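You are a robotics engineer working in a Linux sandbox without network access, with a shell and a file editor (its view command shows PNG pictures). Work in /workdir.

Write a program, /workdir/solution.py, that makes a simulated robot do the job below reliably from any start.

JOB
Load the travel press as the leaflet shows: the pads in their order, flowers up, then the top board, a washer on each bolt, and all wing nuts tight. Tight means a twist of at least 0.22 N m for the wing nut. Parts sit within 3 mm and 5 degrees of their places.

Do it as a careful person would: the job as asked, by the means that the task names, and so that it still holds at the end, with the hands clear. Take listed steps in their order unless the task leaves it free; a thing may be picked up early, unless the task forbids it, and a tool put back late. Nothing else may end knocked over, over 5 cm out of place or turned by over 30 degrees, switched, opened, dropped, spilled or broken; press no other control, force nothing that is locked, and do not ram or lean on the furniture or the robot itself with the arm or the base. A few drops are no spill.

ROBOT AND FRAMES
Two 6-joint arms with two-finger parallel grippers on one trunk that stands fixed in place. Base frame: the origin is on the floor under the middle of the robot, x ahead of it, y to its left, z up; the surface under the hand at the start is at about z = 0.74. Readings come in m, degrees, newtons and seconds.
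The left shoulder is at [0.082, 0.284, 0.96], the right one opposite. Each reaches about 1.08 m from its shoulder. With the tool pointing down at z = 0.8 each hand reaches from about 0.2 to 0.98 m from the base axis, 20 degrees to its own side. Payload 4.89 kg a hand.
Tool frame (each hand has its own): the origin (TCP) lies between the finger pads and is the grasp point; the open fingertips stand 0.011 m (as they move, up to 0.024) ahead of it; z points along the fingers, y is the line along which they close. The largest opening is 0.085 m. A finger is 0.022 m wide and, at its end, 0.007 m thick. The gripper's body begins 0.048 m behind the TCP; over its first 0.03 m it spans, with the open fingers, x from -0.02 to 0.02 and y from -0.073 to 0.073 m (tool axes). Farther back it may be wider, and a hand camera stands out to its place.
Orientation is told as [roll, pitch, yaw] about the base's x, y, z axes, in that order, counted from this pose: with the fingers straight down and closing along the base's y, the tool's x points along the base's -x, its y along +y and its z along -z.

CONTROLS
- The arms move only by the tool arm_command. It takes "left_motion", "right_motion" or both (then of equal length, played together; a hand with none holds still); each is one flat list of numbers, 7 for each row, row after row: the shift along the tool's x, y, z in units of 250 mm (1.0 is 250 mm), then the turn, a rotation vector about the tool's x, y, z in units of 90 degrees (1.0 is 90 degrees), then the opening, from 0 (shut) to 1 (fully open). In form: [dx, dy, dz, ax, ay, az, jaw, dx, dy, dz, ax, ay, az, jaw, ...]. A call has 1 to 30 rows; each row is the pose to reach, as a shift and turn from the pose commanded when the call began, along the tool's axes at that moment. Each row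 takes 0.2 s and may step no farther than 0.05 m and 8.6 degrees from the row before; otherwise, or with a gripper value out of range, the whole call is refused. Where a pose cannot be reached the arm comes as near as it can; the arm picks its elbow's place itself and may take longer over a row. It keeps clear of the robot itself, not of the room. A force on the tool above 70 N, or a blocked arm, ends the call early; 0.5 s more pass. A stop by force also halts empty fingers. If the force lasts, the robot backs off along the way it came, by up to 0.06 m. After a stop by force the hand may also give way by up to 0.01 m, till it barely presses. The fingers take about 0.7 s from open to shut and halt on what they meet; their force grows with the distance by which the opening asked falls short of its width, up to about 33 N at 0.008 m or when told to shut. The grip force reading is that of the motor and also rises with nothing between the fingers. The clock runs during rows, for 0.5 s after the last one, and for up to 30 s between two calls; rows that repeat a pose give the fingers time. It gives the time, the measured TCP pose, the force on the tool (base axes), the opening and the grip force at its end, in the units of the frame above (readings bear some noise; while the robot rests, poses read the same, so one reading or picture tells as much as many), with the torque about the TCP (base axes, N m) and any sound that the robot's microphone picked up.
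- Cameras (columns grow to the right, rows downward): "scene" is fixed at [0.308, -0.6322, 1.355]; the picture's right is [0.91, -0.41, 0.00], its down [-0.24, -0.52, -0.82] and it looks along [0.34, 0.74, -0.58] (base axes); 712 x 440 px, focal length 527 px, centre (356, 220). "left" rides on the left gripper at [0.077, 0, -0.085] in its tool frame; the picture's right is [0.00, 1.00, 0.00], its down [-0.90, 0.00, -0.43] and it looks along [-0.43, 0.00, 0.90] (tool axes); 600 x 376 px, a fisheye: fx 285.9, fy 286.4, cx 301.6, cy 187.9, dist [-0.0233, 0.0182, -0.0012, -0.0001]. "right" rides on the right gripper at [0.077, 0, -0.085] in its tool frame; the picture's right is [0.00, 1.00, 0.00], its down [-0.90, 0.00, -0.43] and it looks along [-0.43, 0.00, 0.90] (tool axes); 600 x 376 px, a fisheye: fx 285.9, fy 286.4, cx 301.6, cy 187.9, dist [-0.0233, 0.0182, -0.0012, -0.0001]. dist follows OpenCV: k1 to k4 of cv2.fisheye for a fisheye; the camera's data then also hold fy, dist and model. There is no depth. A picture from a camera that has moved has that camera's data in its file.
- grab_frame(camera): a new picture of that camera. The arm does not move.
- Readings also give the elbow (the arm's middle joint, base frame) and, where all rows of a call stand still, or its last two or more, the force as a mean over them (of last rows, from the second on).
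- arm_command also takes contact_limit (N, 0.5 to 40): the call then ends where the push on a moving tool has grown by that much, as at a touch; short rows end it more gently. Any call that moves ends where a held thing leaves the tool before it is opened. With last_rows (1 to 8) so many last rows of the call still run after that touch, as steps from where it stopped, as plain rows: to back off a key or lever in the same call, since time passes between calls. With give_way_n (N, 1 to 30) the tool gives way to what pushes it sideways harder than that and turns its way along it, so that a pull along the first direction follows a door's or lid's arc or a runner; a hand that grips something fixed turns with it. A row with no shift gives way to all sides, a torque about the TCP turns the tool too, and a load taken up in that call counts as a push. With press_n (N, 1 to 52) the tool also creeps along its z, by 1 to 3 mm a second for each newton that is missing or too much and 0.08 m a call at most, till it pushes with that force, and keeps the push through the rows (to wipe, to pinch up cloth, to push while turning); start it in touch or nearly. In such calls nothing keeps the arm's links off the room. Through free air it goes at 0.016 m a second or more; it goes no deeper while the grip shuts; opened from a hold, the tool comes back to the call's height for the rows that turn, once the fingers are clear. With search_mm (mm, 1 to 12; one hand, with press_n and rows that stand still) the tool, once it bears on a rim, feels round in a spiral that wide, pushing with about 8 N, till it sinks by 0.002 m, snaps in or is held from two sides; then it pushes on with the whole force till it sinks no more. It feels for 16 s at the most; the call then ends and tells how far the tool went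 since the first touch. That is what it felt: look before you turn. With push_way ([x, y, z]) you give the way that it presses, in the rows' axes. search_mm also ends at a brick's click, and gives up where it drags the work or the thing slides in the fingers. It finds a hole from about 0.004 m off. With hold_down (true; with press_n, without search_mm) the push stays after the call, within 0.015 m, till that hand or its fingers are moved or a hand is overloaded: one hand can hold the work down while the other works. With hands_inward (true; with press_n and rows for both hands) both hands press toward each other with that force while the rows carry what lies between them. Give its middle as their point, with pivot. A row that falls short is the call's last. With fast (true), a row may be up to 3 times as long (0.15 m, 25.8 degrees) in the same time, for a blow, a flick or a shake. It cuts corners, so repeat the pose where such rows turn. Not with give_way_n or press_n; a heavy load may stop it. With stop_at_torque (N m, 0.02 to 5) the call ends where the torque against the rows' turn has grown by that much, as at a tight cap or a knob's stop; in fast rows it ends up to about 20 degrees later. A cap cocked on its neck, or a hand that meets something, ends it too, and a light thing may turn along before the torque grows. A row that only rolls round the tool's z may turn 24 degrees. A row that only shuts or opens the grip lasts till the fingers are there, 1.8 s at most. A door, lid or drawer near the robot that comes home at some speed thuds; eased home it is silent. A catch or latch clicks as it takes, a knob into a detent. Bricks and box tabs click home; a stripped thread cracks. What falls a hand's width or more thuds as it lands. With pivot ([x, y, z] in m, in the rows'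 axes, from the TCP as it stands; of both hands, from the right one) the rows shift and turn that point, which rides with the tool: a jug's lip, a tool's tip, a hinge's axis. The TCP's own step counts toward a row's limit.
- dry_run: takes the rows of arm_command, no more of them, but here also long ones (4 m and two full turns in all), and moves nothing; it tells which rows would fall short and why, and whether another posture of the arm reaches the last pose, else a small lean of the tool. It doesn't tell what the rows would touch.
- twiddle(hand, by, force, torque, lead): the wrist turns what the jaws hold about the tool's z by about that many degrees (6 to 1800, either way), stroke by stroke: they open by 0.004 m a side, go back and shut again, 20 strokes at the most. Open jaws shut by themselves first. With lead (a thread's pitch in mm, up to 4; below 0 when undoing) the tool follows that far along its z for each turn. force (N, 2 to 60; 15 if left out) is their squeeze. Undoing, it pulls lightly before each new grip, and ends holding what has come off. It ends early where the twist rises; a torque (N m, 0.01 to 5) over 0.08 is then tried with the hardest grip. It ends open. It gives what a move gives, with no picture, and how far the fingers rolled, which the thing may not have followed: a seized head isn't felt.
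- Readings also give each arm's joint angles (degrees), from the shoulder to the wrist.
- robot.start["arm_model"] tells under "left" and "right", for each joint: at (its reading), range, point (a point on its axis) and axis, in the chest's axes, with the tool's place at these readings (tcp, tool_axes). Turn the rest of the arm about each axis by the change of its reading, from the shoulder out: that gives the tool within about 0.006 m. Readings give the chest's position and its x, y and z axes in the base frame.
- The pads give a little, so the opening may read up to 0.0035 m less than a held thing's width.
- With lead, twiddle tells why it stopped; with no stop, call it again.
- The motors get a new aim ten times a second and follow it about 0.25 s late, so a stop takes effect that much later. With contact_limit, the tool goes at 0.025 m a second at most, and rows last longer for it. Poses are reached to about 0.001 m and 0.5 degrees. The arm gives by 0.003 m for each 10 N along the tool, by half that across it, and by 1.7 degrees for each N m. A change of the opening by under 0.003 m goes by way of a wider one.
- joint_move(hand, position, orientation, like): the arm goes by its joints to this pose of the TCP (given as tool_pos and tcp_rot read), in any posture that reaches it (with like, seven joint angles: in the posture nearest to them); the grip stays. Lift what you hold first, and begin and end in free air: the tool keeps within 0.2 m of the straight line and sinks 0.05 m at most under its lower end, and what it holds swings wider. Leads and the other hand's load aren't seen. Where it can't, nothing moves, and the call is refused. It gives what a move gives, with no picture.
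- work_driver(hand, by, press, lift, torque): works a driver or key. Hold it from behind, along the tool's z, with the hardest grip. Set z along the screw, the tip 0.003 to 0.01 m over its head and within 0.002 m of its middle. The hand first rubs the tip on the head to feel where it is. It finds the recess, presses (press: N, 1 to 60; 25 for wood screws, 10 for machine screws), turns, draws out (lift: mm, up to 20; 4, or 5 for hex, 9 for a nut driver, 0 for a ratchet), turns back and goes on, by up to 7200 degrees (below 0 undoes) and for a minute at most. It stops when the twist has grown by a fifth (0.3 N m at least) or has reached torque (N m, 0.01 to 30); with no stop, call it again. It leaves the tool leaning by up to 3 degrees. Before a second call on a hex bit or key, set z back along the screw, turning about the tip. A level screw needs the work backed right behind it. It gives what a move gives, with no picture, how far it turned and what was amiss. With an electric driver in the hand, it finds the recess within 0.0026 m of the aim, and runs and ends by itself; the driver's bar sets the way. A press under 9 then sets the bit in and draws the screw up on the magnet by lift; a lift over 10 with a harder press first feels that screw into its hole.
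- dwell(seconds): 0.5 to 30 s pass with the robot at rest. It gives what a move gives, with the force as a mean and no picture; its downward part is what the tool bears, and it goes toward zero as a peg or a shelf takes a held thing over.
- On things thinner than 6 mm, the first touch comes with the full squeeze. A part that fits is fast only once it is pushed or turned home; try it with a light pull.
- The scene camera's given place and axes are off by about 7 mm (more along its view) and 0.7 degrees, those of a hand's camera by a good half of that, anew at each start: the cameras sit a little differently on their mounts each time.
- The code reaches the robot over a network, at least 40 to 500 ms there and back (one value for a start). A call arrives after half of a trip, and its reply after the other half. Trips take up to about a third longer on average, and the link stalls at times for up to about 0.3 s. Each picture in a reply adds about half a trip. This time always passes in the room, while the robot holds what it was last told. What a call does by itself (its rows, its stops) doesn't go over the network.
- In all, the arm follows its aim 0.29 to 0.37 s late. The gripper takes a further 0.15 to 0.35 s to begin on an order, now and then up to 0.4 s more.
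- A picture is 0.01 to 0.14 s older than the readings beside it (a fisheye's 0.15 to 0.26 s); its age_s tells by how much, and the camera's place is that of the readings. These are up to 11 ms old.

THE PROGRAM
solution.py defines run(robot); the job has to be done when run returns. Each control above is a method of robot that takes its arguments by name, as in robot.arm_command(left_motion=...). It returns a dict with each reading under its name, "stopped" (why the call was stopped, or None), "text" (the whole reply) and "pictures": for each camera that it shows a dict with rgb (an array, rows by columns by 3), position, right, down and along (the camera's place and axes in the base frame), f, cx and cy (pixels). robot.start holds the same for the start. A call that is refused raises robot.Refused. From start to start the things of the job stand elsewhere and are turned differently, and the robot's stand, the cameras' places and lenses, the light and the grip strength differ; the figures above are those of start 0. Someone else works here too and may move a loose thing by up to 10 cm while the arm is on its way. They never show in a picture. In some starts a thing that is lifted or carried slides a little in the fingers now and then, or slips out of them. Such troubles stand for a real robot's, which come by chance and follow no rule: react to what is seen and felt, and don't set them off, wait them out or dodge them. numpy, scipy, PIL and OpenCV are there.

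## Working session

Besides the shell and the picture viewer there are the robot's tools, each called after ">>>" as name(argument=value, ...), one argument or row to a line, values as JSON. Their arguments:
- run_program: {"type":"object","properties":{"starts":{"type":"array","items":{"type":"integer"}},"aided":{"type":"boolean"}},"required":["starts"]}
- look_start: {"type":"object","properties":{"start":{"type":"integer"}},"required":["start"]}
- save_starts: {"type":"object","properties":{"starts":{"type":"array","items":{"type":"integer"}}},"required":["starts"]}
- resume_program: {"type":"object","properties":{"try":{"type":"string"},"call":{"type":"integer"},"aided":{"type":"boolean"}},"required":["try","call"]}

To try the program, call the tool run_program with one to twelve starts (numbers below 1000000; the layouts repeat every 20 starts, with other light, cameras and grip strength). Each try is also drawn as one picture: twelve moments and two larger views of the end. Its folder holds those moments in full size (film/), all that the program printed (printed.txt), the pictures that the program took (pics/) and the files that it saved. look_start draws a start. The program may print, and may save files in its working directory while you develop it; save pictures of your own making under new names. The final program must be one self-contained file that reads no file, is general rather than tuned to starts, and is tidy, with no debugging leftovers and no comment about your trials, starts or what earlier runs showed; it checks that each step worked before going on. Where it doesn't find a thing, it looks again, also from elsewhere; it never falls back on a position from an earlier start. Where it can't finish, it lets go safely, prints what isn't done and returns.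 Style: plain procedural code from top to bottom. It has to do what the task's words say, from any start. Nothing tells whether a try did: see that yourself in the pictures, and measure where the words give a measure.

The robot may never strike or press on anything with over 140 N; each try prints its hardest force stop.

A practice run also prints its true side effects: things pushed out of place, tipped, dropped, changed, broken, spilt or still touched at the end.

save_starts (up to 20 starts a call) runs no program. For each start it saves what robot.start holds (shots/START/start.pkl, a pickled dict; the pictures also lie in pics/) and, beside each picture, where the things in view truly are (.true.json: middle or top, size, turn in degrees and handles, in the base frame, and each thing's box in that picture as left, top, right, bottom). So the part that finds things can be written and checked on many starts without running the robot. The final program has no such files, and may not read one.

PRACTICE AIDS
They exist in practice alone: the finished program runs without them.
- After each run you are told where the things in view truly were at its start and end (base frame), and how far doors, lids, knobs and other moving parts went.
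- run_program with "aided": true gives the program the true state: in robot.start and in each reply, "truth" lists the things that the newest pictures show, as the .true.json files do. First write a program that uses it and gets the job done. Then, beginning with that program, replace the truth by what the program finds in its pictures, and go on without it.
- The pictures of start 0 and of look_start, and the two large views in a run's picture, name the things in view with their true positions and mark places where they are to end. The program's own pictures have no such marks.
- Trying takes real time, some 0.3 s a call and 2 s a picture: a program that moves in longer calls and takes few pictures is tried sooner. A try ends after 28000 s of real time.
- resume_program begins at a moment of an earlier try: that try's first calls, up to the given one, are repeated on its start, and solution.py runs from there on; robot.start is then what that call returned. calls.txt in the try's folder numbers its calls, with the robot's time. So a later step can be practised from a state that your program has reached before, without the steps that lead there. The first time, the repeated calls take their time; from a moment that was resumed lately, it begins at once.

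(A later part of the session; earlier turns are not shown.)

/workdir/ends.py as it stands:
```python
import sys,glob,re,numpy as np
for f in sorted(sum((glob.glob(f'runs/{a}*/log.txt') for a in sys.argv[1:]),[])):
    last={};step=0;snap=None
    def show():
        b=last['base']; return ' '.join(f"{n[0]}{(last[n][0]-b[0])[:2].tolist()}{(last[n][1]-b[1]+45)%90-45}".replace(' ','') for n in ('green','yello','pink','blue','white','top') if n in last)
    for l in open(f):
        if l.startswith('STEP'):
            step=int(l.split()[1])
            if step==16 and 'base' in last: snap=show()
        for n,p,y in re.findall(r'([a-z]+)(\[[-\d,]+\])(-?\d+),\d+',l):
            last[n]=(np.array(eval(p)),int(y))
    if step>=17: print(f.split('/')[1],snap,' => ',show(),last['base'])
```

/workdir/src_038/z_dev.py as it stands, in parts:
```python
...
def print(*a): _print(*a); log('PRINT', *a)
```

>>> run_program(
  starts=[202,203,206,207,208,209,210,212,213,214,218,200],
)

```text
start 202: the program ran to its end; ended at 1861 s after 948 calls; force stops 0; side effects: none; picture: runs/038_start202/film.png
truly, at the start (base frame, m): green blotting pad middle [0.627, 0.25, 0.775], turned -87.0 degrees; yellow blotting pad middle [0.47, 0.405, 0.775], turned -94.0 degrees; pink blotting pad middle [0.627, 0.405, 0.775], turned -88.0 degrees; blue blotting pad middle [0.47, 0.25, 0.775], turned -92.0 degrees; white blotting pad middle [0.627, -0.265, 0.775], turned -86.0 degrees; travel press top middle [0.62, -0.105, 0.765], turned -90.0 degrees; washer middle [0.498, -0.07, 0.758], turned -90.0 degrees; washer middle [0.498, -0.136, 0.758], turned -90.0 degrees; washer middle [0.498, -0.202, 0.758], turned -90.0 degrees; washer middle [0.498, -0.268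, 0.758], turned -90.0 degrees; wing nut middle [0.374, -0.257, 0.75], turned 175.0 degrees; wing nut middle [0.448, -0.063, 0.759], turned -71.0 degrees; wing nut middle [0.364, -0.335, 0.75], turned -112.0 degrees; wing nut middle [0.411, 0.029, 0.759], turned -135.0 degrees; flower t-shirt middle [0.894, -0.409, 0.772], its own corners (two of the hem, then the upper outer ends) [[0.973, -0.405, 0.741], [0.901, -0.413, 0.741], [0.845, -0.311, 0.741], [0.949, -0.486, 0.741]], the middle of its top edge [0.81, -0.386, 0.745], 21% lying open; travel press work board middle [0.552, 0.07, 0.756], turned -90.0 degrees
truly, at the end (base frame, m): green blotting pad middle [0.559, 0.071, 0.766], turned -92.0 degrees; yellow blotting pad middle [0.56, 0.07, 0.77], turned -93.0 degrees; pink blotting pad middle [0.56, 0.07, 0.774], turned -92.0 degrees; blue blotting pad middle [0.559, 0.072, 0.778], turned -91.0 degrees; travel press top middle [0.56, 0.071, 0.8], turned -93.0 degrees; washer middle [0.503, 0.022, 0.795], turned -100.0 degrees; washer middle [0.509, 0.128, 0.795], turned -91.0 degrees; washer middle [0.611, 0.015, 0.795], turned -102.0 degrees; washer middle [0.617, 0.123, 0.795], turned -93.0 degrees; wing nut middle [0.611, 0.015, 0.806], turned -150.0 degrees; wing nut middle [0.509, 0.129, 0.806], turned 21.0 degrees; wing nut middle [0.503, 0.021, 0.806], turned -90.0 degrees; wing nut middle [0.617, 0.123, 0.806], turned 37.0 degrees
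The press is loaded. Its nuts bore 0.41, 0.45, 0.35, 0.42 N m.

start 203: the program ran to its end; ended at 1603 s after 929 calls; force stops 0; side effects: none; picture: runs/038_start203/film.png
truly, at the start (base frame, m): green blotting pad middle [0.677, 0.2, 0.775], turned -87.0 degrees; yellow blotting pad middle [0.52, 0.355, 0.775], turned -94.0 degrees; pink blotting pad middle [0.677, 0.355, 0.775], turned -88.0 degrees; blue blotting pad middle [0.52, 0.2, 0.775], turned -92.0 degrees; white blotting pad middle [0.677, -0.315, 0.775], turned -86.0 degrees; travel press top middle [0.67, -0.155, 0.765], turned -90.0 degrees; washer middle [0.548, -0.12, 0.758], turned -90.0 degrees; washer middle [0.548, -0.186, 0.758], turned -90.0 degrees; washer middle [0.548, -0.252, 0.758], turned -90.0 degrees; washer middle [0.548, -0.318, 0.758], turned -90.0 degrees; wing nut middle [0.617, -0.248, 0.759], turned -176.0 degrees; wing nut middle [0.478, -0.32, 0.759], turned -113.0 degrees; wing nut middle [0.542, -0.072, 0.759], turned 0.0 degrees; wing nut middle [0.477, -0.073, 0.759], turned -120.0 degrees; travel press work board middle [0.602, 0.02, 0.756], turned -90.0 degrees; travel press base middle [0.602, 0.02, 0.777], turned -90.0 degrees
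truly, at the end (base frame, m): green blotting pad middle [0.614, 0.035, 0.766], turned -92.0 degrees; yellow blotting pad middle [0.613, 0.031, 0.77], turned -93.0 degrees; pink blotting pad middle [0.613, 0.031, 0.774], turned -94.0 degrees; blue blotting pad middle [0.614, 0.031, 0.778], turned -93.0 degrees; travel press top middle [0.613, 0.034, 0.8], turned -93.0 degrees; washer middle [0.563, 0.089, 0.795], turned -102.0 degrees; washer middle [0.67, 0.084, 0.795], turned -97.0 degrees; washer middle [0.557, -0.017, 0.795], turned -82.0 degrees; washer middle [0.664, -0.023, 0.795], turned -101.0 degrees; wing nut middle [0.563, 0.09, 0.806], turned -84.0 degrees; wing nut middle [0.557, -0.018, 0.806], turned 21.0 degrees; wing nut middle [0.671, 0.084, 0.806], turned 23.0 degrees; wing nut middle [0.664, -0.024, 0.806], turned 5.0 degrees
start_nut (1, -1) - the fingers missed the part
The press is loaded. Its nuts bore 0.39, 0.46, 0.49, 0.40 N m.

start 206: the program ran to its end; ended at 2415 s after 1145 calls; force stops 0; side effects: none; picture: runs/038_start206/film.png
truly, at the start (base frame, m): green blotting pad middle [0.627, 0.2, 0.775], turned -87.0 degrees; yellow blotting pad middle [0.47, 0.355, 0.775], turned -94.0 degrees; pink blotting pad middle [0.627, 0.355, 0.775], turned -88.0 degrees; blue blotting pad middle [0.47, 0.2, 0.775], turned -92.0 degrees; white blotting pad middle [0.627, -0.315, 0.775], turned -86.0 degrees; travel press top middle [0.62, -0.155, 0.765], turned -90.0 degrees; washer middle [0.498, -0.12, 0.758], turned -90.0 degrees; washer middle [0.498, -0.186, 0.758], turned -90.0 degrees; washer middle [0.498, -0.252, 0.758], turned -90.0 degrees; washer middle [0.498, -0.318, 0.758], turned -90.0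 degrees; wing nut middle [0.494, -0.391, 0.759], turned -58.0 degrees; wing nut middle [0.428, 0.021, 0.759], turned -123.0 degrees; wing nut middle [0.423, -0.147, 0.759], turned 170.0 degrees; wing nut middle [0.404, -0.316, 0.759], turned -88.0 degrees; travel press leaflet middle [0.863, -0.053, 0.873], turned -81.0 degrees; travel press work board middle [0.552, 0.02, 0.756], turned -90.0 degrees
truly, at the end (base frame, m): green blotting pad middle [0.564, 0.034, 0.766], turned -112.0 degrees; yellow blotting pad middle [0.563, 0.03, 0.77], turned -114.0 degrees; pink blotting pad middle [0.563, 0.03, 0.774], turned -113.0 degrees; blue blotting pad middle [0.564, 0.031, 0.778], turned -113.0 degrees; travel press top middle [0.563, 0.031, 0.799], turned -112.0 degrees; washer middle [0.493, 0.003, 0.794], turned -99.0 degrees; washer middle [0.66, 0.058, 0.75], turned -14.0 degrees; washer middle [0.593, -0.039, 0.794], turned -98.0 degrees; washer middle [0.535, 0.103, 0.794], turned -110.0 degrees; wing nut middle [0.634, 0.061, 0.804], turned -12.0 degrees; wing nut middle [0.593, -0.039, 0.806], turned -140.0 degrees; wing nut middle [0.535, 0.103, 0.806], turned 139.0 degrees; wing nut middle [0.493, 0.003, 0.805], turned -18.0 degrees
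tighten_nuts - the fingers met something beside the press
tighten_nuts - the fingers met something beside the press
tighten_nuts - no hand finds room to take it
tighten_nuts - no hand finds room to take it
tighten_nuts - no hand finds room to take it
tighten_nuts - no hand finds room to take it
Not done (no hand finds room to take it): tightening

start 207: the program ran to its end; ended at 1602 s after 891 calls; force stops 0; side effects: none; picture: runs/038_start207/film.png
truly, at the start (base frame, m): green blotting pad middle [0.677, 0.2, 0.775], turned -87.0 degrees; yellow blotting pad middle [0.52, 0.355, 0.775], turned -94.0 degrees; pink blotting pad middle [0.677, 0.355, 0.775], turned -88.0 degrees; blue blotting pad middle [0.52, 0.2, 0.775], turned -92.0 degrees; white blotting pad middle [0.677, -0.315, 0.775], turned -86.0 degrees; travel press top middle [0.67, -0.155, 0.765], turned -90.0 degrees; washer middle [0.548, -0.12, 0.758], turned -90.0 degrees; washer middle [0.548, -0.186, 0.758], turned -90.0 degrees; washer middle [0.548, -0.252, 0.758], turned -90.0 degrees; washer middle [0.548, -0.318, 0.758], turned -90.0 degrees; wing nut middle [0.451, -0.123, 0.759], turned 6.0 degrees; wing nut middle [0.417, -0.081, 0.75], turned -171.0 degrees; wing nut middle [0.656, -0.417, 0.75], turned 92.0 degrees; wing nut middle [0.417, -0.195, 0.75], turned -30.0 degrees; travel press work board middle [0.602, 0.02, 0.756], turned -90.0 degrees; travel press leaflet middle [0.91, 0.071, 0.873], turned -89.0 degrees
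truly, at the end (base frame, m): green blotting pad middle [0.611, 0.023, 0.766], turned -95.0 degrees; yellow blotting pad middle [0.611, 0.023, 0.77], turned -96.0 degrees; pink blotting pad middle [0.61, 0.023, 0.774], turned -96.0 degrees; blue blotting pad middle [0.61, 0.021, 0.778], turned -95.0 degrees; travel press top middle [0.609, 0.023, 0.8], turned -95.0 degrees; washer middle [0.552, -0.026, 0.795], turned -86.0 degrees; washer middle [0.668, 0.072, 0.795], turned -95.0 degrees; washer middle [0.561, 0.081, 0.795], turned -103.0 degrees; washer middle [0.66, -0.035, 0.795], turned -107.0 degrees; wing nut middle [0.561, 0.081, 0.806], turned 32.0 degrees; wing nut middle [0.669, 0.072, 0.806], turned 177.0 degrees; wing nut middle [0.659, -0.036, 0.806], turned -171.0 degrees; wing nut middle [0.552, -0.026, 0.806], turned 1.0 degrees
The press is loaded. Its nuts bore 0.41, 0.40, 0.44, 0.44 N m.

start 208: the program ran to its end; ended at 2118 s after 1056 calls; force stops 0; side effects: none; picture: runs/038_start208/film.png
truly, at the start (base frame, m): green blotting pad middle [0.677, 0.2, 0.775], turned -87.0 degrees; yellow blotting pad middle [0.52, 0.355, 0.775], turned -94.0 degrees; pink blotting pad middle [0.677, 0.355, 0.775], turned -88.0 degrees; blue blotting pad middle [0.52, 0.2, 0.775], turned -92.0 degrees; white blotting pad middle [0.677, -0.315, 0.775], turned -86.0 degrees; travel press top middle [0.67, -0.155, 0.765], turned -90.0 degrees; washer middle [0.548, -0.12, 0.758], turned -90.0 degrees; washer middle [0.548, -0.186, 0.758], turned -90.0 degrees; washer middle [0.548, -0.252, 0.758], turned -90.0 degrees; washer middle [0.548, -0.318, 0.758], turned -90.0 degrees; wing nut middle [0.457, -0.105, 0.759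], turned -30.0 degrees; wing nut middle [0.454, -0.053, 0.759], turned 127.0 degrees; wing nut middle [0.592, -0.415, 0.75], turned -31.0 degrees; wing nut middle [0.548, -0.364, 0.759], turned 143.0 degrees; travel press base middle [0.602, 0.02, 0.777], turned -90.0 degrees; travel press work board middle [0.602, 0.02, 0.756], turned -90.0 degrees
truly, at the end (base frame, m): green blotting pad middle [0.609, 0.028, 0.766], turned -97.0 degrees; yellow blotting pad middle [0.609, 0.029, 0.77], turned -96.0 degrees; pink blotting pad middle [0.608, 0.025, 0.774], turned -96.0 degrees; blue blotting pad middle [0.608, 0.025, 0.778], turned -97.0 degrees; travel press top middle [0.609, 0.025, 0.8], turned -97.0 degrees; washer middle [0.668, 0.073, 0.795], turned -119.0 degrees; washer middle [0.549, -0.02, 0.795], turned -114.0 degrees; washer middle [0.656, -0.034, 0.795], turned -105.0 degrees; washer middle [0.562, 0.087, 0.795], turned -92.0 degrees; wing nut middle [0.669, 0.073, 0.806], turned 19.0 degrees; wing nut middle [0.562, 0.087, 0.806], turned -158.0 degrees; wing nut middle [0.655, -0.034, 0.806], turned 27.0 degrees; wing nut middle [0.548, -0.02, 0.806], turned -156.0 degrees
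The press is loaded. Its nuts bore 0.39, 0.38, 0.38, 0.35 N m.

start 209: the program ran to its end; ended at 2172 s after 986 calls; force stops 0; side effects: none; picture: runs/038_start209/film.png
truly, at the start (base frame, m): green blotting pad middle [0.627, 0.3, 0.775], turned -87.0 degrees; yellow blotting pad middle [0.47, 0.455, 0.775], turned -94.0 degrees; pink blotting pad middle [0.627, 0.455, 0.775], turned -88.0 degrees; blue blotting pad middle [0.47, 0.3, 0.775], turned -92.0 degrees; white blotting pad middle [0.627, -0.215, 0.775], turned -86.0 degrees; travel press top middle [0.62, -0.055, 0.765], turned -90.0 degrees; washer middle [0.498, -0.02, 0.758], turned -90.0 degrees; washer middle [0.498, -0.086, 0.758], turned -90.0 degrees; washer middle [0.498, -0.152, 0.758], turned -90.0 degrees; washer middle [0.498, -0.218, 0.758], turned -90.0 degrees; wing nut middle [0.441, 0.207, 0.759], turned -72.0 degrees; wing nut middle [0.639, -0.319, 0.747], turned -39.0 degrees; wing nut middle [0.442, -0.189, 0.759], turned -49.0 degrees; wing nut middle [0.443, -0.316, 0.75], turned 3.0 degrees; travel press work board middle [0.552, 0.12, 0.756], turned -90.0 degrees; travel press base middle [0.552, 0.12, 0.777], turned -90.0 degrees
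truly, at the end (base frame, m): green blotting pad middle [0.553, 0.12, 0.766], turned -94.0 degrees; yellow blotting pad middle [0.553, 0.12, 0.77], turned -94.0 degrees; pink blotting pad middle [0.554, 0.118, 0.774], turned -95.0 degrees; blue blotting pad middle [0.555, 0.118, 0.778], turned -95.0 degrees; white blotting pad middle [0.555, 0.118, 0.782], turned -95.0 degrees; travel press top middle [0.555, 0.12, 0.8], turned -95.0 degrees; washer middle [0.496, 0.07, 0.795], turned -95.0 degrees; washer middle [0.612, 0.169, 0.795], turned -99.0 degrees; washer middle [0.604, 0.062, 0.795], turned -87.0 degrees; washer middle [0.505, 0.177, 0.795], turned -105.0 degrees; wing nut middle [0.612, 0.169, 0.806], turned -19.0 degrees; wing nut middle [0.604, 0.062, 0.806], turned -141.0 degrees; wing nut middle [0.505, 0.178, 0.806], turned 27.0 degrees; wing nut middle [0.496, 0.07, 0.806], turned 128.0 degrees
start_nut (1, 1) - it does not go over the bolt
The press is loaded. Its nuts bore 0.37, 0.45, 0.42, 0.48 N m.

start 210: the program ran to its end; ended at 1807 s after 984 calls; force stops 0; side effects: none; picture: runs/038_start210/film.png
truly, at the start (base frame, m): green blotting pad middle [0.727, 0.25, 0.775], turned -87.0 degrees; yellow blotting pad middle [0.57, 0.405, 0.775], turned -94.0 degrees; pink blotting pad middle [0.727, 0.405, 0.775], turned -88.0 degrees; blue blotting pad middle [0.57, 0.25, 0.775], turned -92.0 degrees; white blotting pad middle [0.727, -0.265, 0.775], turned -86.0 degrees; travel press top middle [0.72, -0.105, 0.765], turned -90.0 degrees; washer middle [0.598, -0.07, 0.758], turned -90.0 degrees; washer middle [0.598, -0.136, 0.758], turned -90.0 degrees; washer middle [0.598, -0.202, 0.758], turned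 -90.0 degrees; washer middle [0.598, -0.268, 0.758], turned -90.0 degrees; wing nut middle [0.519, 0.137, 0.759], turned 58.0 degrees; wing nut middle [0.468, -0.071, 0.75], turned -31.0 degrees; wing nut middle [0.613, -0.339, 0.759], turned 28.0 degrees; wing nut middle [0.564, -0.151, 0.759], turned 92.0 degrees; travel press base middle [0.652, 0.07, 0.777], turned -90.0 degrees; travel press work board middle [0.652, 0.07, 0.756], turned -90.0 degrees
truly, at the end (base frame, m): green blotting pad middle [0.654, 0.082, 0.766], turned -102.0 degrees; yellow blotting pad middle [0.654, 0.082, 0.77], turned -101.0 degrees; pink blotting pad middle [0.653, 0.079, 0.774], turned -101.0 degrees; blue blotting pad middle [0.652, 0.08, 0.778], turned -102.0 degrees; travel press top middle [0.653, 0.081, 0.8], turned -102.0 degrees; washer middle [0.696, 0.018, 0.795], turned -118.0 degrees; washer middle [0.611, 0.144, 0.795], turned -124.0 degrees; washer middle [0.59, 0.039, 0.795], turned -94.0 degrees; washer middle [0.716, 0.124, 0.795], turned -103.0 degrees; wing nut middle [0.611, 0.145, 0.806], turned 127.0 degrees; wing nut middle [0.696, 0.017, 0.806], turned 9.0 degrees; wing nut middle [0.717, 0.123, 0.806], turned -167.0 degrees; wing nut middle [0.59, 0.039, 0.806], turned -157.0 degrees
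The press is loaded. Its nuts bore 0.41, 0.53, 0.40, 0.45 N m.

start 212: the program ran to its end; ended at 2508 s after 1274 calls; force stops 2, the hardest at 70 N; side effects: none; picture: runs/038_start212/film.png
truly, at the start (base frame, m): green blotting pad middle [0.577, 0.3, 0.775], turned -87.0 degrees; yellow blotting pad middle [0.42, 0.455, 0.775], turned -94.0 degrees; pink blotting pad middle [0.577, 0.455, 0.775], turned -88.0 degrees; blue blotting pad middle [0.42, 0.3, 0.775], turned -92.0 degrees; white blotting pad middle [0.577, -0.215, 0.775], turned -86.0 degrees; travel press top middle [0.57, -0.055, 0.765], turned -90.0 degrees; washer middle [0.448, -0.02, 0.758], turned -90.0 degrees; washer middle [0.448, -0.086, 0.758], turned -90.0 degrees; washer middle [0.448, -0.152, 0.758], turned -90.0 degrees; washer middle [0.448, -0.218, 0.758], turned -90.0 degrees; wing nut middle [0.344, 0.022, 0.759], turned 158.0 degrees; wing nut middle [0.343, 0.107, 0.759], turned -109.0 degrees; wing nut middle [0.534, -0.325, 0.747], turned -3.0 degrees; wing nut middle [0.502, -0.238, 0.759], turned -110.0 degrees; travel press base middle [0.502, 0.12, 0.777], turned -90.0 degrees; travel press work board middle [0.502, 0.12, 0.756], turned -90.0 degrees
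truly, at the end (base frame, m): green blotting pad middle [0.507, 0.118, 0.766], turned -93.0 degrees; yellow blotting pad middle [0.506, 0.119, 0.77], turned -92.0 degrees; pink blotting pad middle [0.506, 0.116, 0.774], turned -93.0 degrees; blue blotting pad middle [0.505, 0.118, 0.778], turned -94.0 degrees; travel press top middle [0.506, 0.117, 0.8], turned -93.0 degrees; washer middle [0.558, 0.061, 0.795], turned -91.0 degrees; washer middle [0.456, 0.174, 0.795], turned -85.0 degrees; washer middle [0.563, 0.169, 0.795], turned -100.0 degrees; washer middle [0.45, 0.067, 0.795], turned -90.0 degrees; wing nut middle [0.563, 0.169, 0.806], turned -150.0 degrees; wing nut middle [0.455, 0.174, 0.806], turned 4.0 degrees; wing nut middle [0.45, 0.066, 0.806], turned 41.0 degrees; wing nut middle [0.558, 0.061, 0.806], turned 45.0 degrees
start_nut (-1, 1) - stopped in row 1 (right hand): the force on the tool passed its limit at 70 N (the readings are from after the stop); the commanded pose is now the measured one
start_nut (-1, -1) - stopped in row 1 (right hand): the force on the tool passed its limit at 70 N (the readings are from after the stop); the commanded pose is now the measured one
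start_nut (-1, -1) - the part slipped
start_nut (-1, -1) - the fingers missed the part
The press is loaded. Its nuts bore 0.42, 0.42, 0.41, 0.43 N m.

start 213: the program ran to its end; ended at 2347 s after 1060 calls; force stops 0; side effects: none; picture: runs/038_start213/film.png
truly, at the start (base frame, m): green blotting pad middle [0.62, 0.267, 0.775], turned -42.0 degrees; yellow blotting pad middle [0.4, 0.265, 0.775], turned -49.0 degrees; pink blotting pad middle [0.511, 0.376, 0.775], turned -43.0 degrees; blue blotting pad middle [0.509, 0.156, 0.775], turned -47.0 degrees; white blotting pad middle [0.984, -0.098, 0.775], turned -41.0 degrees; travel press top middle [0.866, 0.011, 0.765], turned -45.0 degrees; washer middle [0.755, -0.051, 0.758], turned -45.0 degrees; washer middle [0.802, -0.098, 0.758], turned -45.0 degrees; washer middle [0.849, -0.144, 0.758], turned -45.0 degrees; washer middle [0.895, -0.191, 0.758], turned -45.0 degrees; wing nut middle [0.895, -0.303, 0.759], turned -52.0 degrees; wing nut middle [1.012, -0.212, 0.75], turned 45.0 degrees; wing nut middle [0.74, -0.213, 0.747], turned -71.0 degrees; wing nut middle [0.931, -0.228, 0.759], turned 144.0 degrees; travel press work board middle [0.694, 0.086, 0.756], turned -45.0 degrees; travel press base middle [0.694, 0.086, 0.777], turned -45.0 degrees
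truly, at the end (base frame, m): green blotting pad middle [0.694, 0.088, 0.766], turned -51.0 degrees; yellow blotting pad middle [0.697, 0.088, 0.77], turned -51.0 degrees; pink blotting pad middle [0.696, 0.088, 0.774], turned -49.0 degrees; blue blotting pad middle [0.696, 0.088, 0.778], turned -50.0 degrees; travel press top middle [0.695, 0.088, 0.8], turned -50.0 degrees; washer middle [0.62, 0.097, 0.795], turned -41.0 degrees; washer middle [0.772, 0.082, 0.795], turned -31.0 degrees; washer middle [0.689, 0.014, 0.795], turned -43.0 degrees; washer middle [0.703, 0.165, 0.795], turned -50.0 degrees; wing nut middle [0.702, 0.165, 0.806], turned 24.0 degrees; wing nut middle [0.619, 0.097, 0.806], turned 24.0 degrees; wing nut middle [0.688, 0.013, 0.806], turned -85.0 degrees; wing nut middle [0.771, 0.082, 0.806], turned -150.0 degrees; travel press leaflet middle [0.83, 0.385, 0.873], turned -37.0 degrees
tighten_nuts - the fingers lost the nut
The press is loaded. Its nuts bore 0.37, 0.39, 0.46, 0.48 N m.

start 214: the program ran to its end; ended at 1809 s after 935 calls; force stops 0; side effects: none; picture: runs/038_start214/film.png
truly, at the start (base frame, m): green blotting pad middle [0.627, 0.3, 0.775], turned -87.0 degrees; yellow blotting pad middle [0.47, 0.455, 0.775], turned -94.0 degrees; pink blotting pad middle [0.627, 0.455, 0.775], turned -88.0 degrees; blue blotting pad middle [0.47, 0.3, 0.775], turned -92.0 degrees; white blotting pad middle [0.627, -0.215, 0.775], turned -86.0 degrees; travel press top middle [0.62, -0.055, 0.765], turned -90.0 degrees; washer middle [0.498, -0.02, 0.758], turned -90.0 degrees; washer middle [0.498, -0.086, 0.758], turned -90.0 degrees; washer middle [0.498, -0.152, 0.758], turned -90.0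 degrees; washer middle [0.498, -0.218, 0.758], turned -90.0 degrees; wing nut middle [0.373, -0.028, 0.75], turned -102.0 degrees; wing nut middle [0.402, -0.1, 0.759], turned -12.0 degrees; wing nut middle [0.411, -0.298, 0.759], turned -12.0 degrees; wing nut middle [0.447, -0.192, 0.759], turned -36.0 degrees; travel press work board middle [0.552, 0.12, 0.756], turned -90.0 degrees; travel press base middle [0.552, 0.12, 0.777], turned -90.0 degrees
truly, at the end (base frame, m): green blotting pad middle [0.559, 0.128, 0.766], turned -93.0 degrees; yellow blotting pad middle [0.56, 0.128, 0.77], turned -94.0 degrees; pink blotting pad middle [0.56, 0.128, 0.774], turned -93.0 degrees; blue blotting pad middle [0.558, 0.125, 0.778], turned -93.0 degrees; white blotting pad middle [0.559, 0.125, 0.782], turned -94.0 degrees; travel press top middle [0.558, 0.128, 0.8], turned -94.0 degrees; washer middle [0.501, 0.077, 0.795], turned -86.0 degrees; washer middle [0.509, 0.184, 0.795], turned -107.0 degrees; washer middle [0.609, 0.07, 0.795], turned -93.0 degrees; washer middle [0.616, 0.177, 0.795], turned -96.0 degrees; wing nut middle [0.501, 0.077, 0.806], turned 4.0 degrees; wing nut middle [0.616, 0.177, 0.806], turned 30.0 degrees; wing nut middle [0.509, 0.184, 0.806], turned -55.0 degrees; wing nut middle [0.609, 0.069, 0.806], turned 27.0 degrees
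The press is loaded. Its nuts bore 0.46, 0.38, 0.42, 0.43 N m.

start 218: the program ran to its end; ended at 2181 s after 1218 calls; force stops 0; side effects: none; picture: runs/038_start218/film.png
truly, at the start (base frame, m): green blotting pad middle [0.577, 0.15, 0.775], turned -87.0 degrees; yellow blotting pad middle [0.42, 0.305, 0.775], turned -94.0 degrees; pink blotting pad middle [0.577, 0.305, 0.775], turned -88.0 degrees; blue blotting pad middle [0.42, 0.15, 0.775], turned -92.0 degrees; white blotting pad middle [0.577, -0.365, 0.775], turned -86.0 degrees; travel press top middle [0.57, -0.205, 0.765], turned -90.0 degrees; washer middle [0.448, -0.17, 0.758], turned -90.0 degrees; washer middle [0.448, -0.236, 0.758], turned -90.0 degrees; washer middle [0.448, -0.302, 0.758], turned -90.0 degrees; washer middle [0.448, -0.368, 0.758], turned -90.0 degrees; wing nut middle [0.309, -0.343, 0.75], turned 76.0 degrees; wing nut middle [0.399, 0.005, 0.759], turned 136.0 degrees; wing nut middle [0.325, -0.149, 0.75], turned -8.0 degrees; wing nut middle [0.5, -0.463, 0.752], turned -81.0 degrees; travel press work board middle [0.502, -0.03, 0.756], turned -90.0 degrees; travel press base middle [0.502, -0.03, 0.777], turned -90.0 degrees
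truly, at the end (base frame, m): green blotting pad middle [0.512, -0.023, 0.766], turned -99.0 degrees; yellow blotting pad middle [0.511, -0.026, 0.77], turned -99.0 degrees; pink blotting pad middle [0.511, -0.026, 0.774], turned -99.0 degrees; blue blotting pad middle [0.509, -0.025, 0.778], turned -99.0 degrees; travel press top middle [0.51, -0.024, 0.8], turned -100.0 degrees; washer middle [0.467, 0.038, 0.795], turned -99.0 degrees; washer middle [0.573, 0.02, 0.795], turned -101.0 degrees; washer middle [0.448, -0.067, 0.795], turned -103.0 degrees; washer middle [0.554, -0.086, 0.795], turned -90.0 degrees; wing nut middle [0.448, -0.068, 0.806], turned -172.0 degrees; wing nut middle [0.467, 0.038, 0.806], turned 103.0 degrees; wing nut middle [0.554, -0.087, 0.806], turned 2.0 degrees; wing nut middle [0.574, 0.019, 0.806], turned -21.0 degrees; flower t-shirt middle [0.844, -0.509, 0.772], its own corners (two of the hem, then the upper outer ends) [[0.923, -0.505, 0.741], [0.851, -0.513, 0.741], [0.795, -0.41, 0.741], [0.899, -0.586, 0.741]], the middle of its top edge [0.76, -0.486, 0.745], 21% lying open
tighten_nuts - the fingers met something beside the press
tighten_nuts - the fingers met something beside the press
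tighten_nuts - the fingers met something beside the press
The press is loaded. Its nuts bore 0.58, 0.54, 0.38, 0.43 N m.

start 200: the program ran to its end; ended at 1709 s after 933 calls; force stops 0; side effects: none; picture: runs/038_start200/film.png
truly, at the start (base frame, m): green blotting pad middle [0.727, 0.3, 0.775], turned -87.0 degrees; yellow blotting pad middle [0.57, 0.455, 0.775], turned -94.0 degrees; pink blotting pad middle [0.727, 0.455, 0.775], turned -88.0 degrees; blue blotting pad middle [0.57, 0.3, 0.775], turned -92.0 degrees; white blotting pad middle [0.727, -0.215, 0.775], turned -86.0 degrees; travel press top middle [0.72, -0.055, 0.765], turned -90.0 degrees; washer middle [0.598, -0.02, 0.758], turned -90.0 degrees; washer middle [0.598, -0.086, 0.758], turned -90.0 degrees; washer middle [0.598, -0.152, 0.758], turned -90.0 degrees; washer middle [0.598, -0.218, 0.758], turned -90.0 degrees; wing nut middle [0.519, 0.16, 0.759], turned 35.0 degrees; wing nut middle [0.667, -0.298, 0.759], turned 136.0 degrees; wing nut middle [0.483, -0.082, 0.75], turned -114.0 degrees; wing nut middle [0.503, 0.031, 0.759], turned -100.0 degrees; travel press work board middle [0.652, 0.12, 0.756], turned -90.0 degrees; travel press base middle [0.652, 0.12, 0.777], turned -90.0 degrees
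truly, at the end (base frame, m): green blotting pad middle [0.657, 0.124, 0.766], turned -93.0 degrees; yellow blotting pad middle [0.657, 0.124, 0.77], turned -94.0 degrees; pink blotting pad middle [0.657, 0.124, 0.774], turned -94.0 degrees; blue blotting pad middle [0.657, 0.123, 0.778], turned -95.0 degrees; travel press top middle [0.657, 0.122, 0.8], turned -94.0 degrees; washer middle [0.601, 0.073, 0.795], turned -90.0 degrees; washer middle [0.715, 0.173, 0.795], turned -92.0 degrees; washer middle [0.709, 0.066, 0.795], turned -94.0 degrees; washer middle [0.609, 0.18, 0.795], turned -86.0 degrees; wing nut middle [0.716, 0.173, 0.806], turned 163.0 degrees; wing nut middle [0.608, 0.181, 0.806], turned -153.0 degrees; wing nut middle [0.709, 0.065, 0.806], turned 25.0 degrees; wing nut middle [0.601, 0.073, 0.806], turned 29.0 degrees
The press is loaded. Its nuts bore 0.39, 0.45, 0.44, 0.41 N m.
```

```bash
cd /workdir; ls runs/038_start206 runs/038_start206/film; ls runs/038_start206/pics | wc -l; ls runs/038_start206/pics | head -8; head -30 runs/038_start206/calls.txt | cut -c1-250; python ends.py 037 2>&1 | tail -14
```

```text
runs/038_start206:
calls.txt
film
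film.png
pics
printed.txt
solution.py

runs/038_start206/film:
00_0s.png
01_40s.png
02_116s.png
03_234s.png
04_373s.png
05_568s.png
06_787s.png
07_977s.png
08_1208s.png
09_1652s.png
10_2035s.png
11_2415s.png
232
000_left.json
000_left.png
000_right.json
000_right.png
000_scene.json
000_scene.png
001_scene.json
001_scene.png
1 0.2 s grab_frame
2 2.1 s dry_run
3 4.8 s arm_command
4 6.2 s dwell
5 6.6 s grab_frame
6 7.2 s dry_run
7 9.8 s arm_command
8 11.2 s dwell
9 11.6 s grab_frame
10 12.2 s dry_run
11 15.1 s arm_command
12 16.5 s dwell
13 17.0 s grab_frame
14 17.6 s dry_run
15 20.3 s arm_command
16 21.7 s dwell
17 22.1 s grab_frame
18 22.7 s dry_run
19 25.1 s arm_command
20 26.6 s dwell
21 27.0 s grab_frame
22 27.5 s dry_run
23 31.4 s arm_command
24 32.8 s dwell
25 33.2 s grab_frame
26 33.9 s dry_run
27 39.9 s arm_command
28 41.3 s dwell
29 41.6 s grab_frame
30 42.2 s dry_run
037_start120 g[0,2]1 y[-1,-1]1 p[-1,-3]1 b[-1,-1]0 w[0,2]0 t[-1,0]0  =>  g[0,2]1 y[0,-1]2 p[0,-1]1 b[-1,-2]0 w[1,1]1 t[-1,0]0 (array([655, 127, 777]), -96)
037_start121 g[0,2]0 y[0,-2]0 p[0,-2]-1 b[0,-2]-1 w[-1,1]-1 t[0,0]0  =>  g[0,2]0 y[1,-2]0 p[0,-2]0 b[0,-2]0 w[1,0]0 t[0,1]0 (array([610, 129, 777]), -95)
037_start124 g[0,2]2 y[0,-1]1 p[0,-1]1 b[0,2]1 w[0,2]1 t[0,1]1  =>  g[1,0]1 y[1,-2]1 p[0,-3]1 b[0,-2]1 w[0,-2]1 t[0,0]0 (array([607, 171, 777]), -92)
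037_start125 g[-1,4]-1 y[-1,4]-1 p[-1,-2]-2 b[-1,0]-2 w[0,2]0 t[0,1]-1  =>  g[0,2]1 y[0,2]1 p[0,-2]-1 b[0,-2]-1 w[-1,1]0 t[0,-1]0 (array([508,  20, 777]), -94)
037_start129 g[1,1]1 y[-1,-1]0 p[0,-1]0 b[0,-2]0 w[3,-1]0 t[0,0]0  =>  g[0,2]1 y[-1,-1]1 p[0,-2]0 b[0,-2]0 w[2,0]0 t[-1,0]0 (array([554, 127, 777]), -94)
037_start131 g[0,-1]2 y[1,0]2 p[0,-3]1 b[0,-4]2 w[0,-1]2 t[2,-2]2  =>  g[0,1]0 y[-2,1]0 p[-2,-3]0 b[0,-3]-1 w[-2,0]1 t[-1,-1]0 (array([653,  23, 777]), -92)
037_start132 g[0,1]0 y[0,2]0 p[0,-2]-1 b[0,-3]-1 w[0,0]0 t[1,0]0  =>  g[0,3]0 y[0,2]0 p[0,-2]-1 b[0,-1]-1 w[0,2]0 t[1,1]0 (array([504, 119, 777]), -94)
037_start133 g[1,1]1 y[2,3]0 p[-1,1]1 b[0,1]1 w[2,3]0 t[1,2]0  =>  g[0,1]1 y[2,1]0 p[0,-1]1 b[0,-1]2 w[2,-1]0 t[0,-1]0 (array([694,  96, 777]), -52)
037_start135 g[0,1]1 y[-1,0]0 p[0,-2]0 b[-2,-1]0 w[-2,0]0 t[-1,-1]0  =>  g[0,1]0 y[-1,1]0 p[0,-2]0 b[-2,0]1 w[-1,-1]0 t[-1,0]0 (array([505, 123, 777]), -93)
037_start136 g[0,2]-1 y[-1,1]-1 p[1,-1]0 b[0,-1]0 w[1,1]1 t[0,1]0  =>  g[0,2]-1 y[-1,-1]0 p[1,-3]0 b[1,-3]1 w[0,-1]2 t[1,0]0 (array([551, 174, 777]), -97)
037_start137 g[0,2]1 y[0,1]1 p[0,0]0 b[-1,0]0 w[-1,1]0 t[0,1]0  =>  g[-1,2]0 y[0,0]0 p[-1,0]0 b[-2,-1]0 w[-3,0]-1 t[-2,1]0 (array([558, 124, 777]), -94)
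037_start139 g[0,2]1 y[0,-1]1 p[0,-1]0 b[0,-1]1 w[0,0]2 t[1,1]1  =>  g[0,2]1 y[0,-2]0 p[0,-2]-1 b[0,-2]0 w[0,0]1 t[1,0]0 (array([606, 177, 777]), -92)
```

View /workdir/runs/038_start206/film.png

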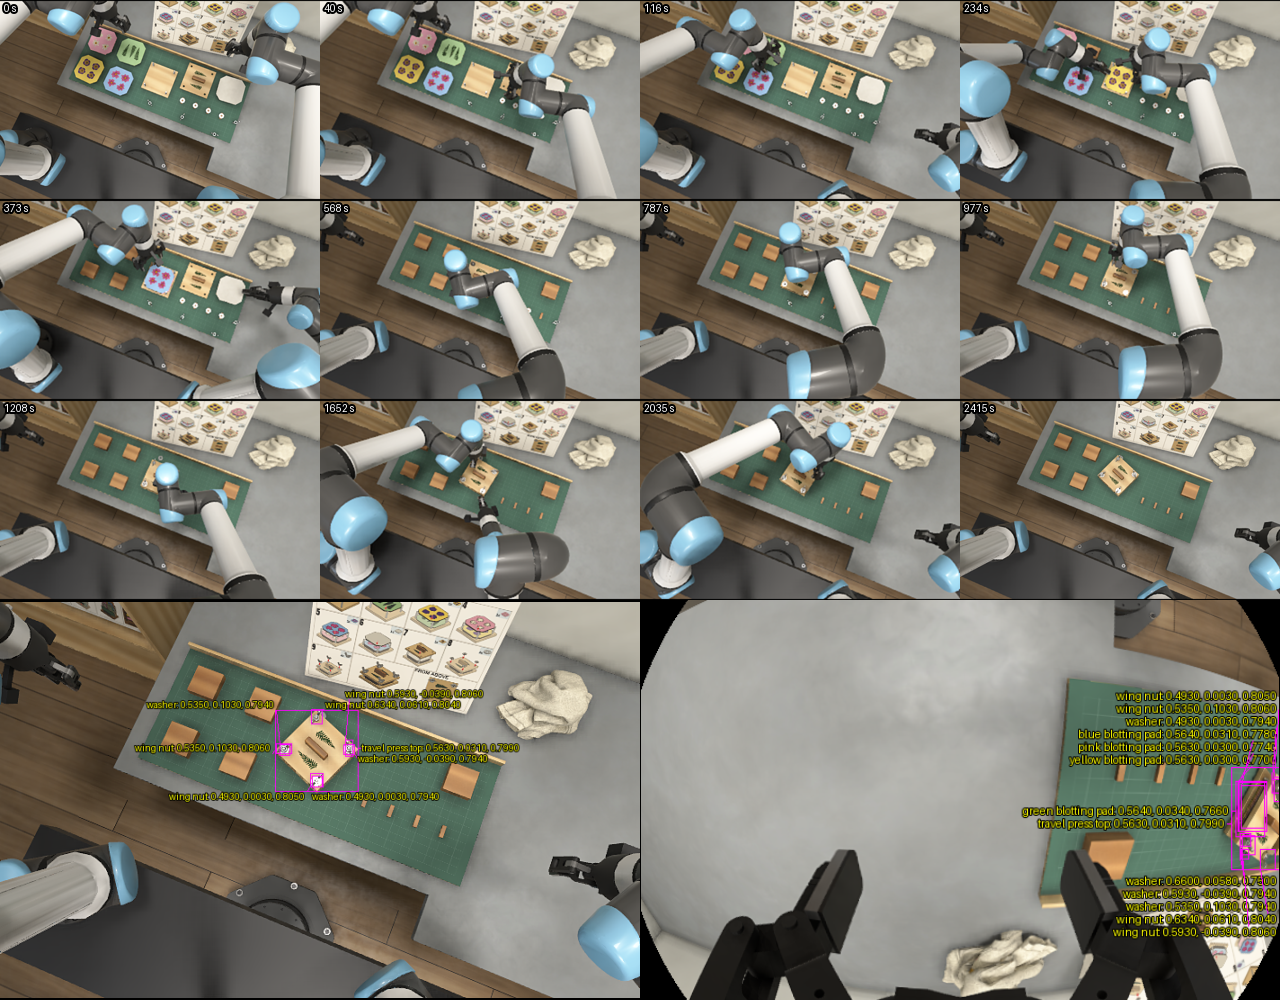

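```bash
cd /workdir; cat runs/038_start206/pics/040_*.json | head -c 900; echo; grep grab_frame runs/038_start206/calls.txt | awk '{printf "%d:%s@%s ", NR,$1,$2}'; echo; python - <<'E'
import cv2,numpy as np,glob
fs=[glob.glob(f'runs/038_start206/pics/{i:03d}_*.png')[0] for i in range(39,51)]
ims=[cv2.imread(f) for f in fs]
for f,im in zip(fs,ims): cv2.putText(im,f[-13:-4],(5,20),0,0.7,(0,0,255),2)
cv2.imwrite('v/w206.png',np.vstack([np.hstack(ims[i:i+3]) for i in range(0,12,3)]))
E
```

```text
1:1@0.2 2:5@6.6 3:9@11.6 4:13@17.0 5:17@22.1 6:21@27.0 7:25@33.2 8:29@41.6 9:33@46.8 10:37@51.9 11:41@57.2 12:45@62.3 13:50@70.9 14:54@77.3 15:58@85.8 16:62@122.6 17:78@160.2 18:81@165.0 19:92@182.1 20:96@189.2 21:110@218.0 22:113@222.8 23:124@240.1 24:128@246.5 25:142@274.4 26:145@279.3 27:156@296.3 28:160@302.6 29:175@337.9 30:178@342.8 31:189@359.6 32:193@365.8 33:207@393.0 34:210@397.8 35:221@414.1 36:225@420.5 37:240@447.8 38:244@458.6 39:255@476.9 40:259@484.3 41:263@489.2 42:267@494.4 43:278@515.6 44:285@526.6 45:289@533.7 46:293@538.7 47:297@544.0 48:312@572.0 49:319@584.3 50:323@591.2 51:327@596.3 52:331@601.5 53:343@624.0 54:350@635.3 55:354@641.6 56:358@647.9 57:362@654.1 58:375@676.1 59:382@687.9 60:386@695.3 61:390@700.4 62:394@705.6 63:408@746.9 64:433@832.3 65:437@838.3 66:441@844.4 67:445@849.5 68:449@854.7 69:460@885.2 70:485@969.7 71:489@975.6 72:495@987.9 73:499@994.9 74:503@1001.6 75:518@1036.9 76:545@1122.7 77:549@1128.8 78:553@1134.9 79:557@1140.0 80:561@1145.1 81:573@1185.4 82:598@1271.2 83:602@1277.5 84:608@1290.0 85:617@1311.1 86:647@1408.3 87:724@1543.6 88:736@1575.5 89:747@1599.0 90:774@1660.6 91:807@1722.4 92:817@1745.2 93:850@1816.4 94:888@1907.3 95:897@1928.3 96:911@1952.0 97:939@2002.9 98:953@2036.6 99:964@2060.2 100:978@2082.3 101:996@2116.0 102:1001@2128.2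 103:1012@2151.5 104:1028@2175.8 105:1046@2213.9 106:1051@2226.2 107:1062@2249.8 108:1076@2272.2 109:1094@2310.2 110:1099@2322.7 111:1110@2346.4 112:1126@2371.6 113:1144@2409.2 cat: 'runs/038_start206/pics/040_*.json': No such file or directory
Traceback (most recent call last):
  File "<stdin>", line 2, in <module>
IndexError: list index out of range
```

View /workdir/v/w206.png

```text
The path /workdir/v/w206.png does not exist. Please provide a valid path.
```

```bash
cd /workdir; ls runs/038_start206/pics | grep png | tr '\n' ' ' | cut -c1-400; cat > pm.py <<'E'
import cv2,numpy as np,glob,sys
d=sys.argv[1]; ns=[int(a) for a in sys.argv[2:]]
fs=[glob.glob(f'runs/{d}/pics/{i:03d}_*.png')[0] for i in ns]
ims=[cv2.imread(f) for f in fs]
for f,im in zip(fs,ims): cv2.putText(im,f.split('/')[-1],(5,20),0,0.7,(0,0,255),2)
ims+=[0*ims[0]]*(-len(ims)%3)
cv2.imwrite('v/pm.png',np.vstack([np.hstack(ims[i:i+3]) for i in range(0,len(ims),3)]))
E
python pm.py 038_start206 255 278 285 319 350 382; cat runs/038_start206/pics/285_*.json
```

```text
000_left.png 000_right.png 000_scene.png 001_scene.png 006_right.png 011_right.png 016_right.png 021_right.png 025_right.png 031_right.png 036_right.png 041_left.png 046_left.png 051_left.png 056_left.png 062_left.png 067_left.png 072_left.png 077_left.png 098_left.png 1005_right.png 1020_left.png 102_left.png 1031_left.png 1045_left.png 1063_right.png 1068_left.png 1080_left.png 1096_left.png 111Traceback (most recent call last):
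  File "/workdir/pm.py", line 3, in <module>
    fs=[glob.glob(f'runs/{d}/pics/{i:03d}_*.png')[0] for i in ns]
        ~~~~~~~~~~~~~~~~~~~~~~~~~~~~~~~~~~~~~~~~~^^^
IndexError: list index out of range
cat: 'runs/038_start206/pics/285_*.json': No such file or directory
```

View /workdir/v/pm.png

```text
The path /workdir/v/pm.png does not exist. Please provide a valid path.
```

```bash
cd /workdir; cat > pm.py <<'E'
import cv2,numpy as np,glob,sys
d=sys.argv[1]; ns=[int(a) for a in sys.argv[2:]]
al=sorted(glob.glob(f'runs/{d}/pics/*.png'),key=lambda f:int(f.split('/')[-1].split('_')[0]))[3:]
fs=[al[i-1] for i in ns]; print(fs)
ims=[cv2.imread(f) for f in fs]
for f,im in zip(fs,ims): cv2.putText(im,f.split('/')[-1],(5,20),0,0.7,(0,0,255),2)
ims+=[0*ims[0]]*(-len(ims)%3)
cv2.imwrite('v/pm.png',np.vstack([np.hstack(ims[i:i+3]) for i in range(0,len(ims),3)]))
E
python pm.py 038_start206 39 43 44 49 54 59; cat runs/038_start206/pics/036_*.json
```

```text
['runs/038_start206/pics/294_right.png', 'runs/038_start206/pics/319_right.png', 'runs/038_start206/pics/326_right.png', 'runs/038_start206/pics/362_right.png', 'runs/038_start206/pics/395_right.png', 'runs/038_start206/pics/428_right.png']
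{"position": [0.5343, -0.0588, 0.9893], "right": [0.9659, 0.259, -0.0006], "down": [0.2546, -0.9491, 0.1857], "along": [0.0476, -0.1795, -0.9827], "f": 285.9, "cx": 301.6, "cy": 187.9, "fy": 286.4, "dist": [-0.0233, 0.0182, -0.0012, -0.0001], "model": "fisheye", "age_s": 0.194}
```

View /workdir/v/pm.png

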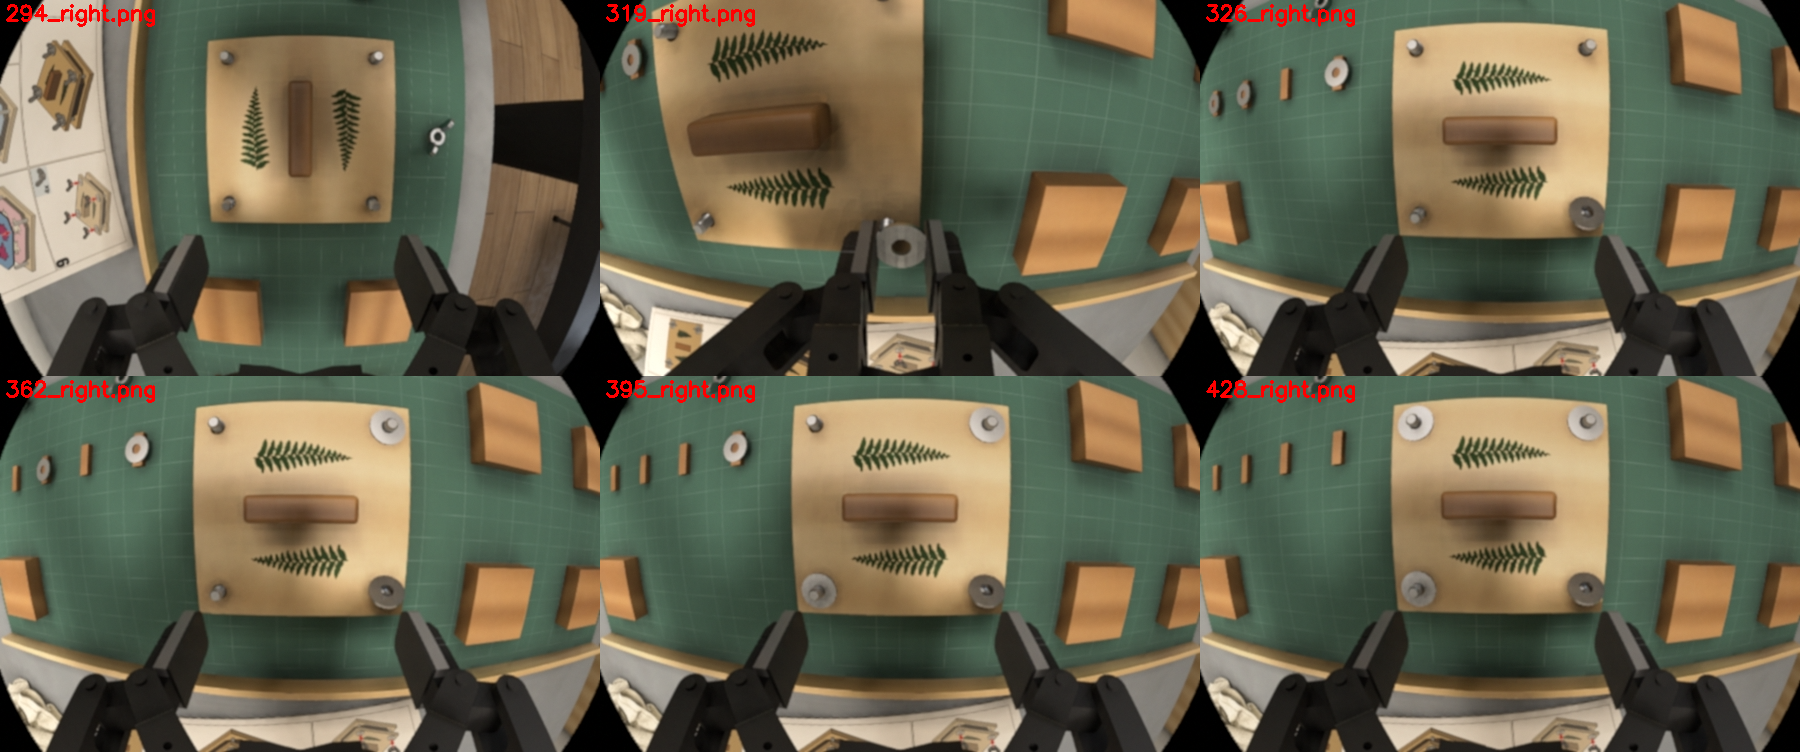

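```bash
cd /workdir; python pm.py 038_start206 63 64 65 84 85 86; cp v/pm.png v/pm2.png; python - <<'E'
import cv2,numpy as np
a=cv2.imread('runs/038_start206/pics/319_right.png')[200:290,255:345]
b=cv2.imread('runs/038_start206/pics/326_right.png')[170:260,340:430]
c=cv2.imread('runs/038_start206/pics/428_right.png')[170:260,340:430]
d=cv2.imread('runs/038_start206/pics/428_right.png')[170:260,175:265]
cv2.imwrite('v/z.png',cv2.resize(np.hstack([a,b,c,d]),None,fx=5,fy=5,interpolation=cv2.INTER_CUBIC))
E
sed -n 262,290p runs/038_start206/calls.txt | tr '\n' ';'
```

```text
['runs/038_start206/pics/456_right.png', 'runs/038_start206/pics/483_right.png', 'runs/038_start206/pics/487_right.png', 'runs/038_start206/pics/666_left.png', 'runs/038_start206/pics/675_left.png', 'runs/038_start206/pics/706_left.png']
262 488.9 s dwell;263 489.2 s grab_frame;264 489.8 s dry_run;265 492.7 s arm_command;266 494.1 s dwell;267 494.4 s grab_frame;268 495.5 s dry_run;269 495.9 s dry_run;270 498.6 s arm_command;271 501.1 s arm_command;272 503.0 s arm_command;273 504.8 s arm_command;274 509.7 s arm_command;275 511.7 s arm_command;276 513.9 s arm_command;277 515.2 s dwell;278 515.6 s grab_frame;279 517.7 s arm_command;280 520.5 s arm_command;281 521.9 s arm_command;282 522.3 s dry_run;283 524.8 s arm_command;284 526.2 s dwell;285 526.6 s grab_frame;286 528.2 s dry_run;287 532.0 s arm_command;288 533.3 s dwell;289 533.7 s grab_frame;290 534.3 s dry_run;
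```

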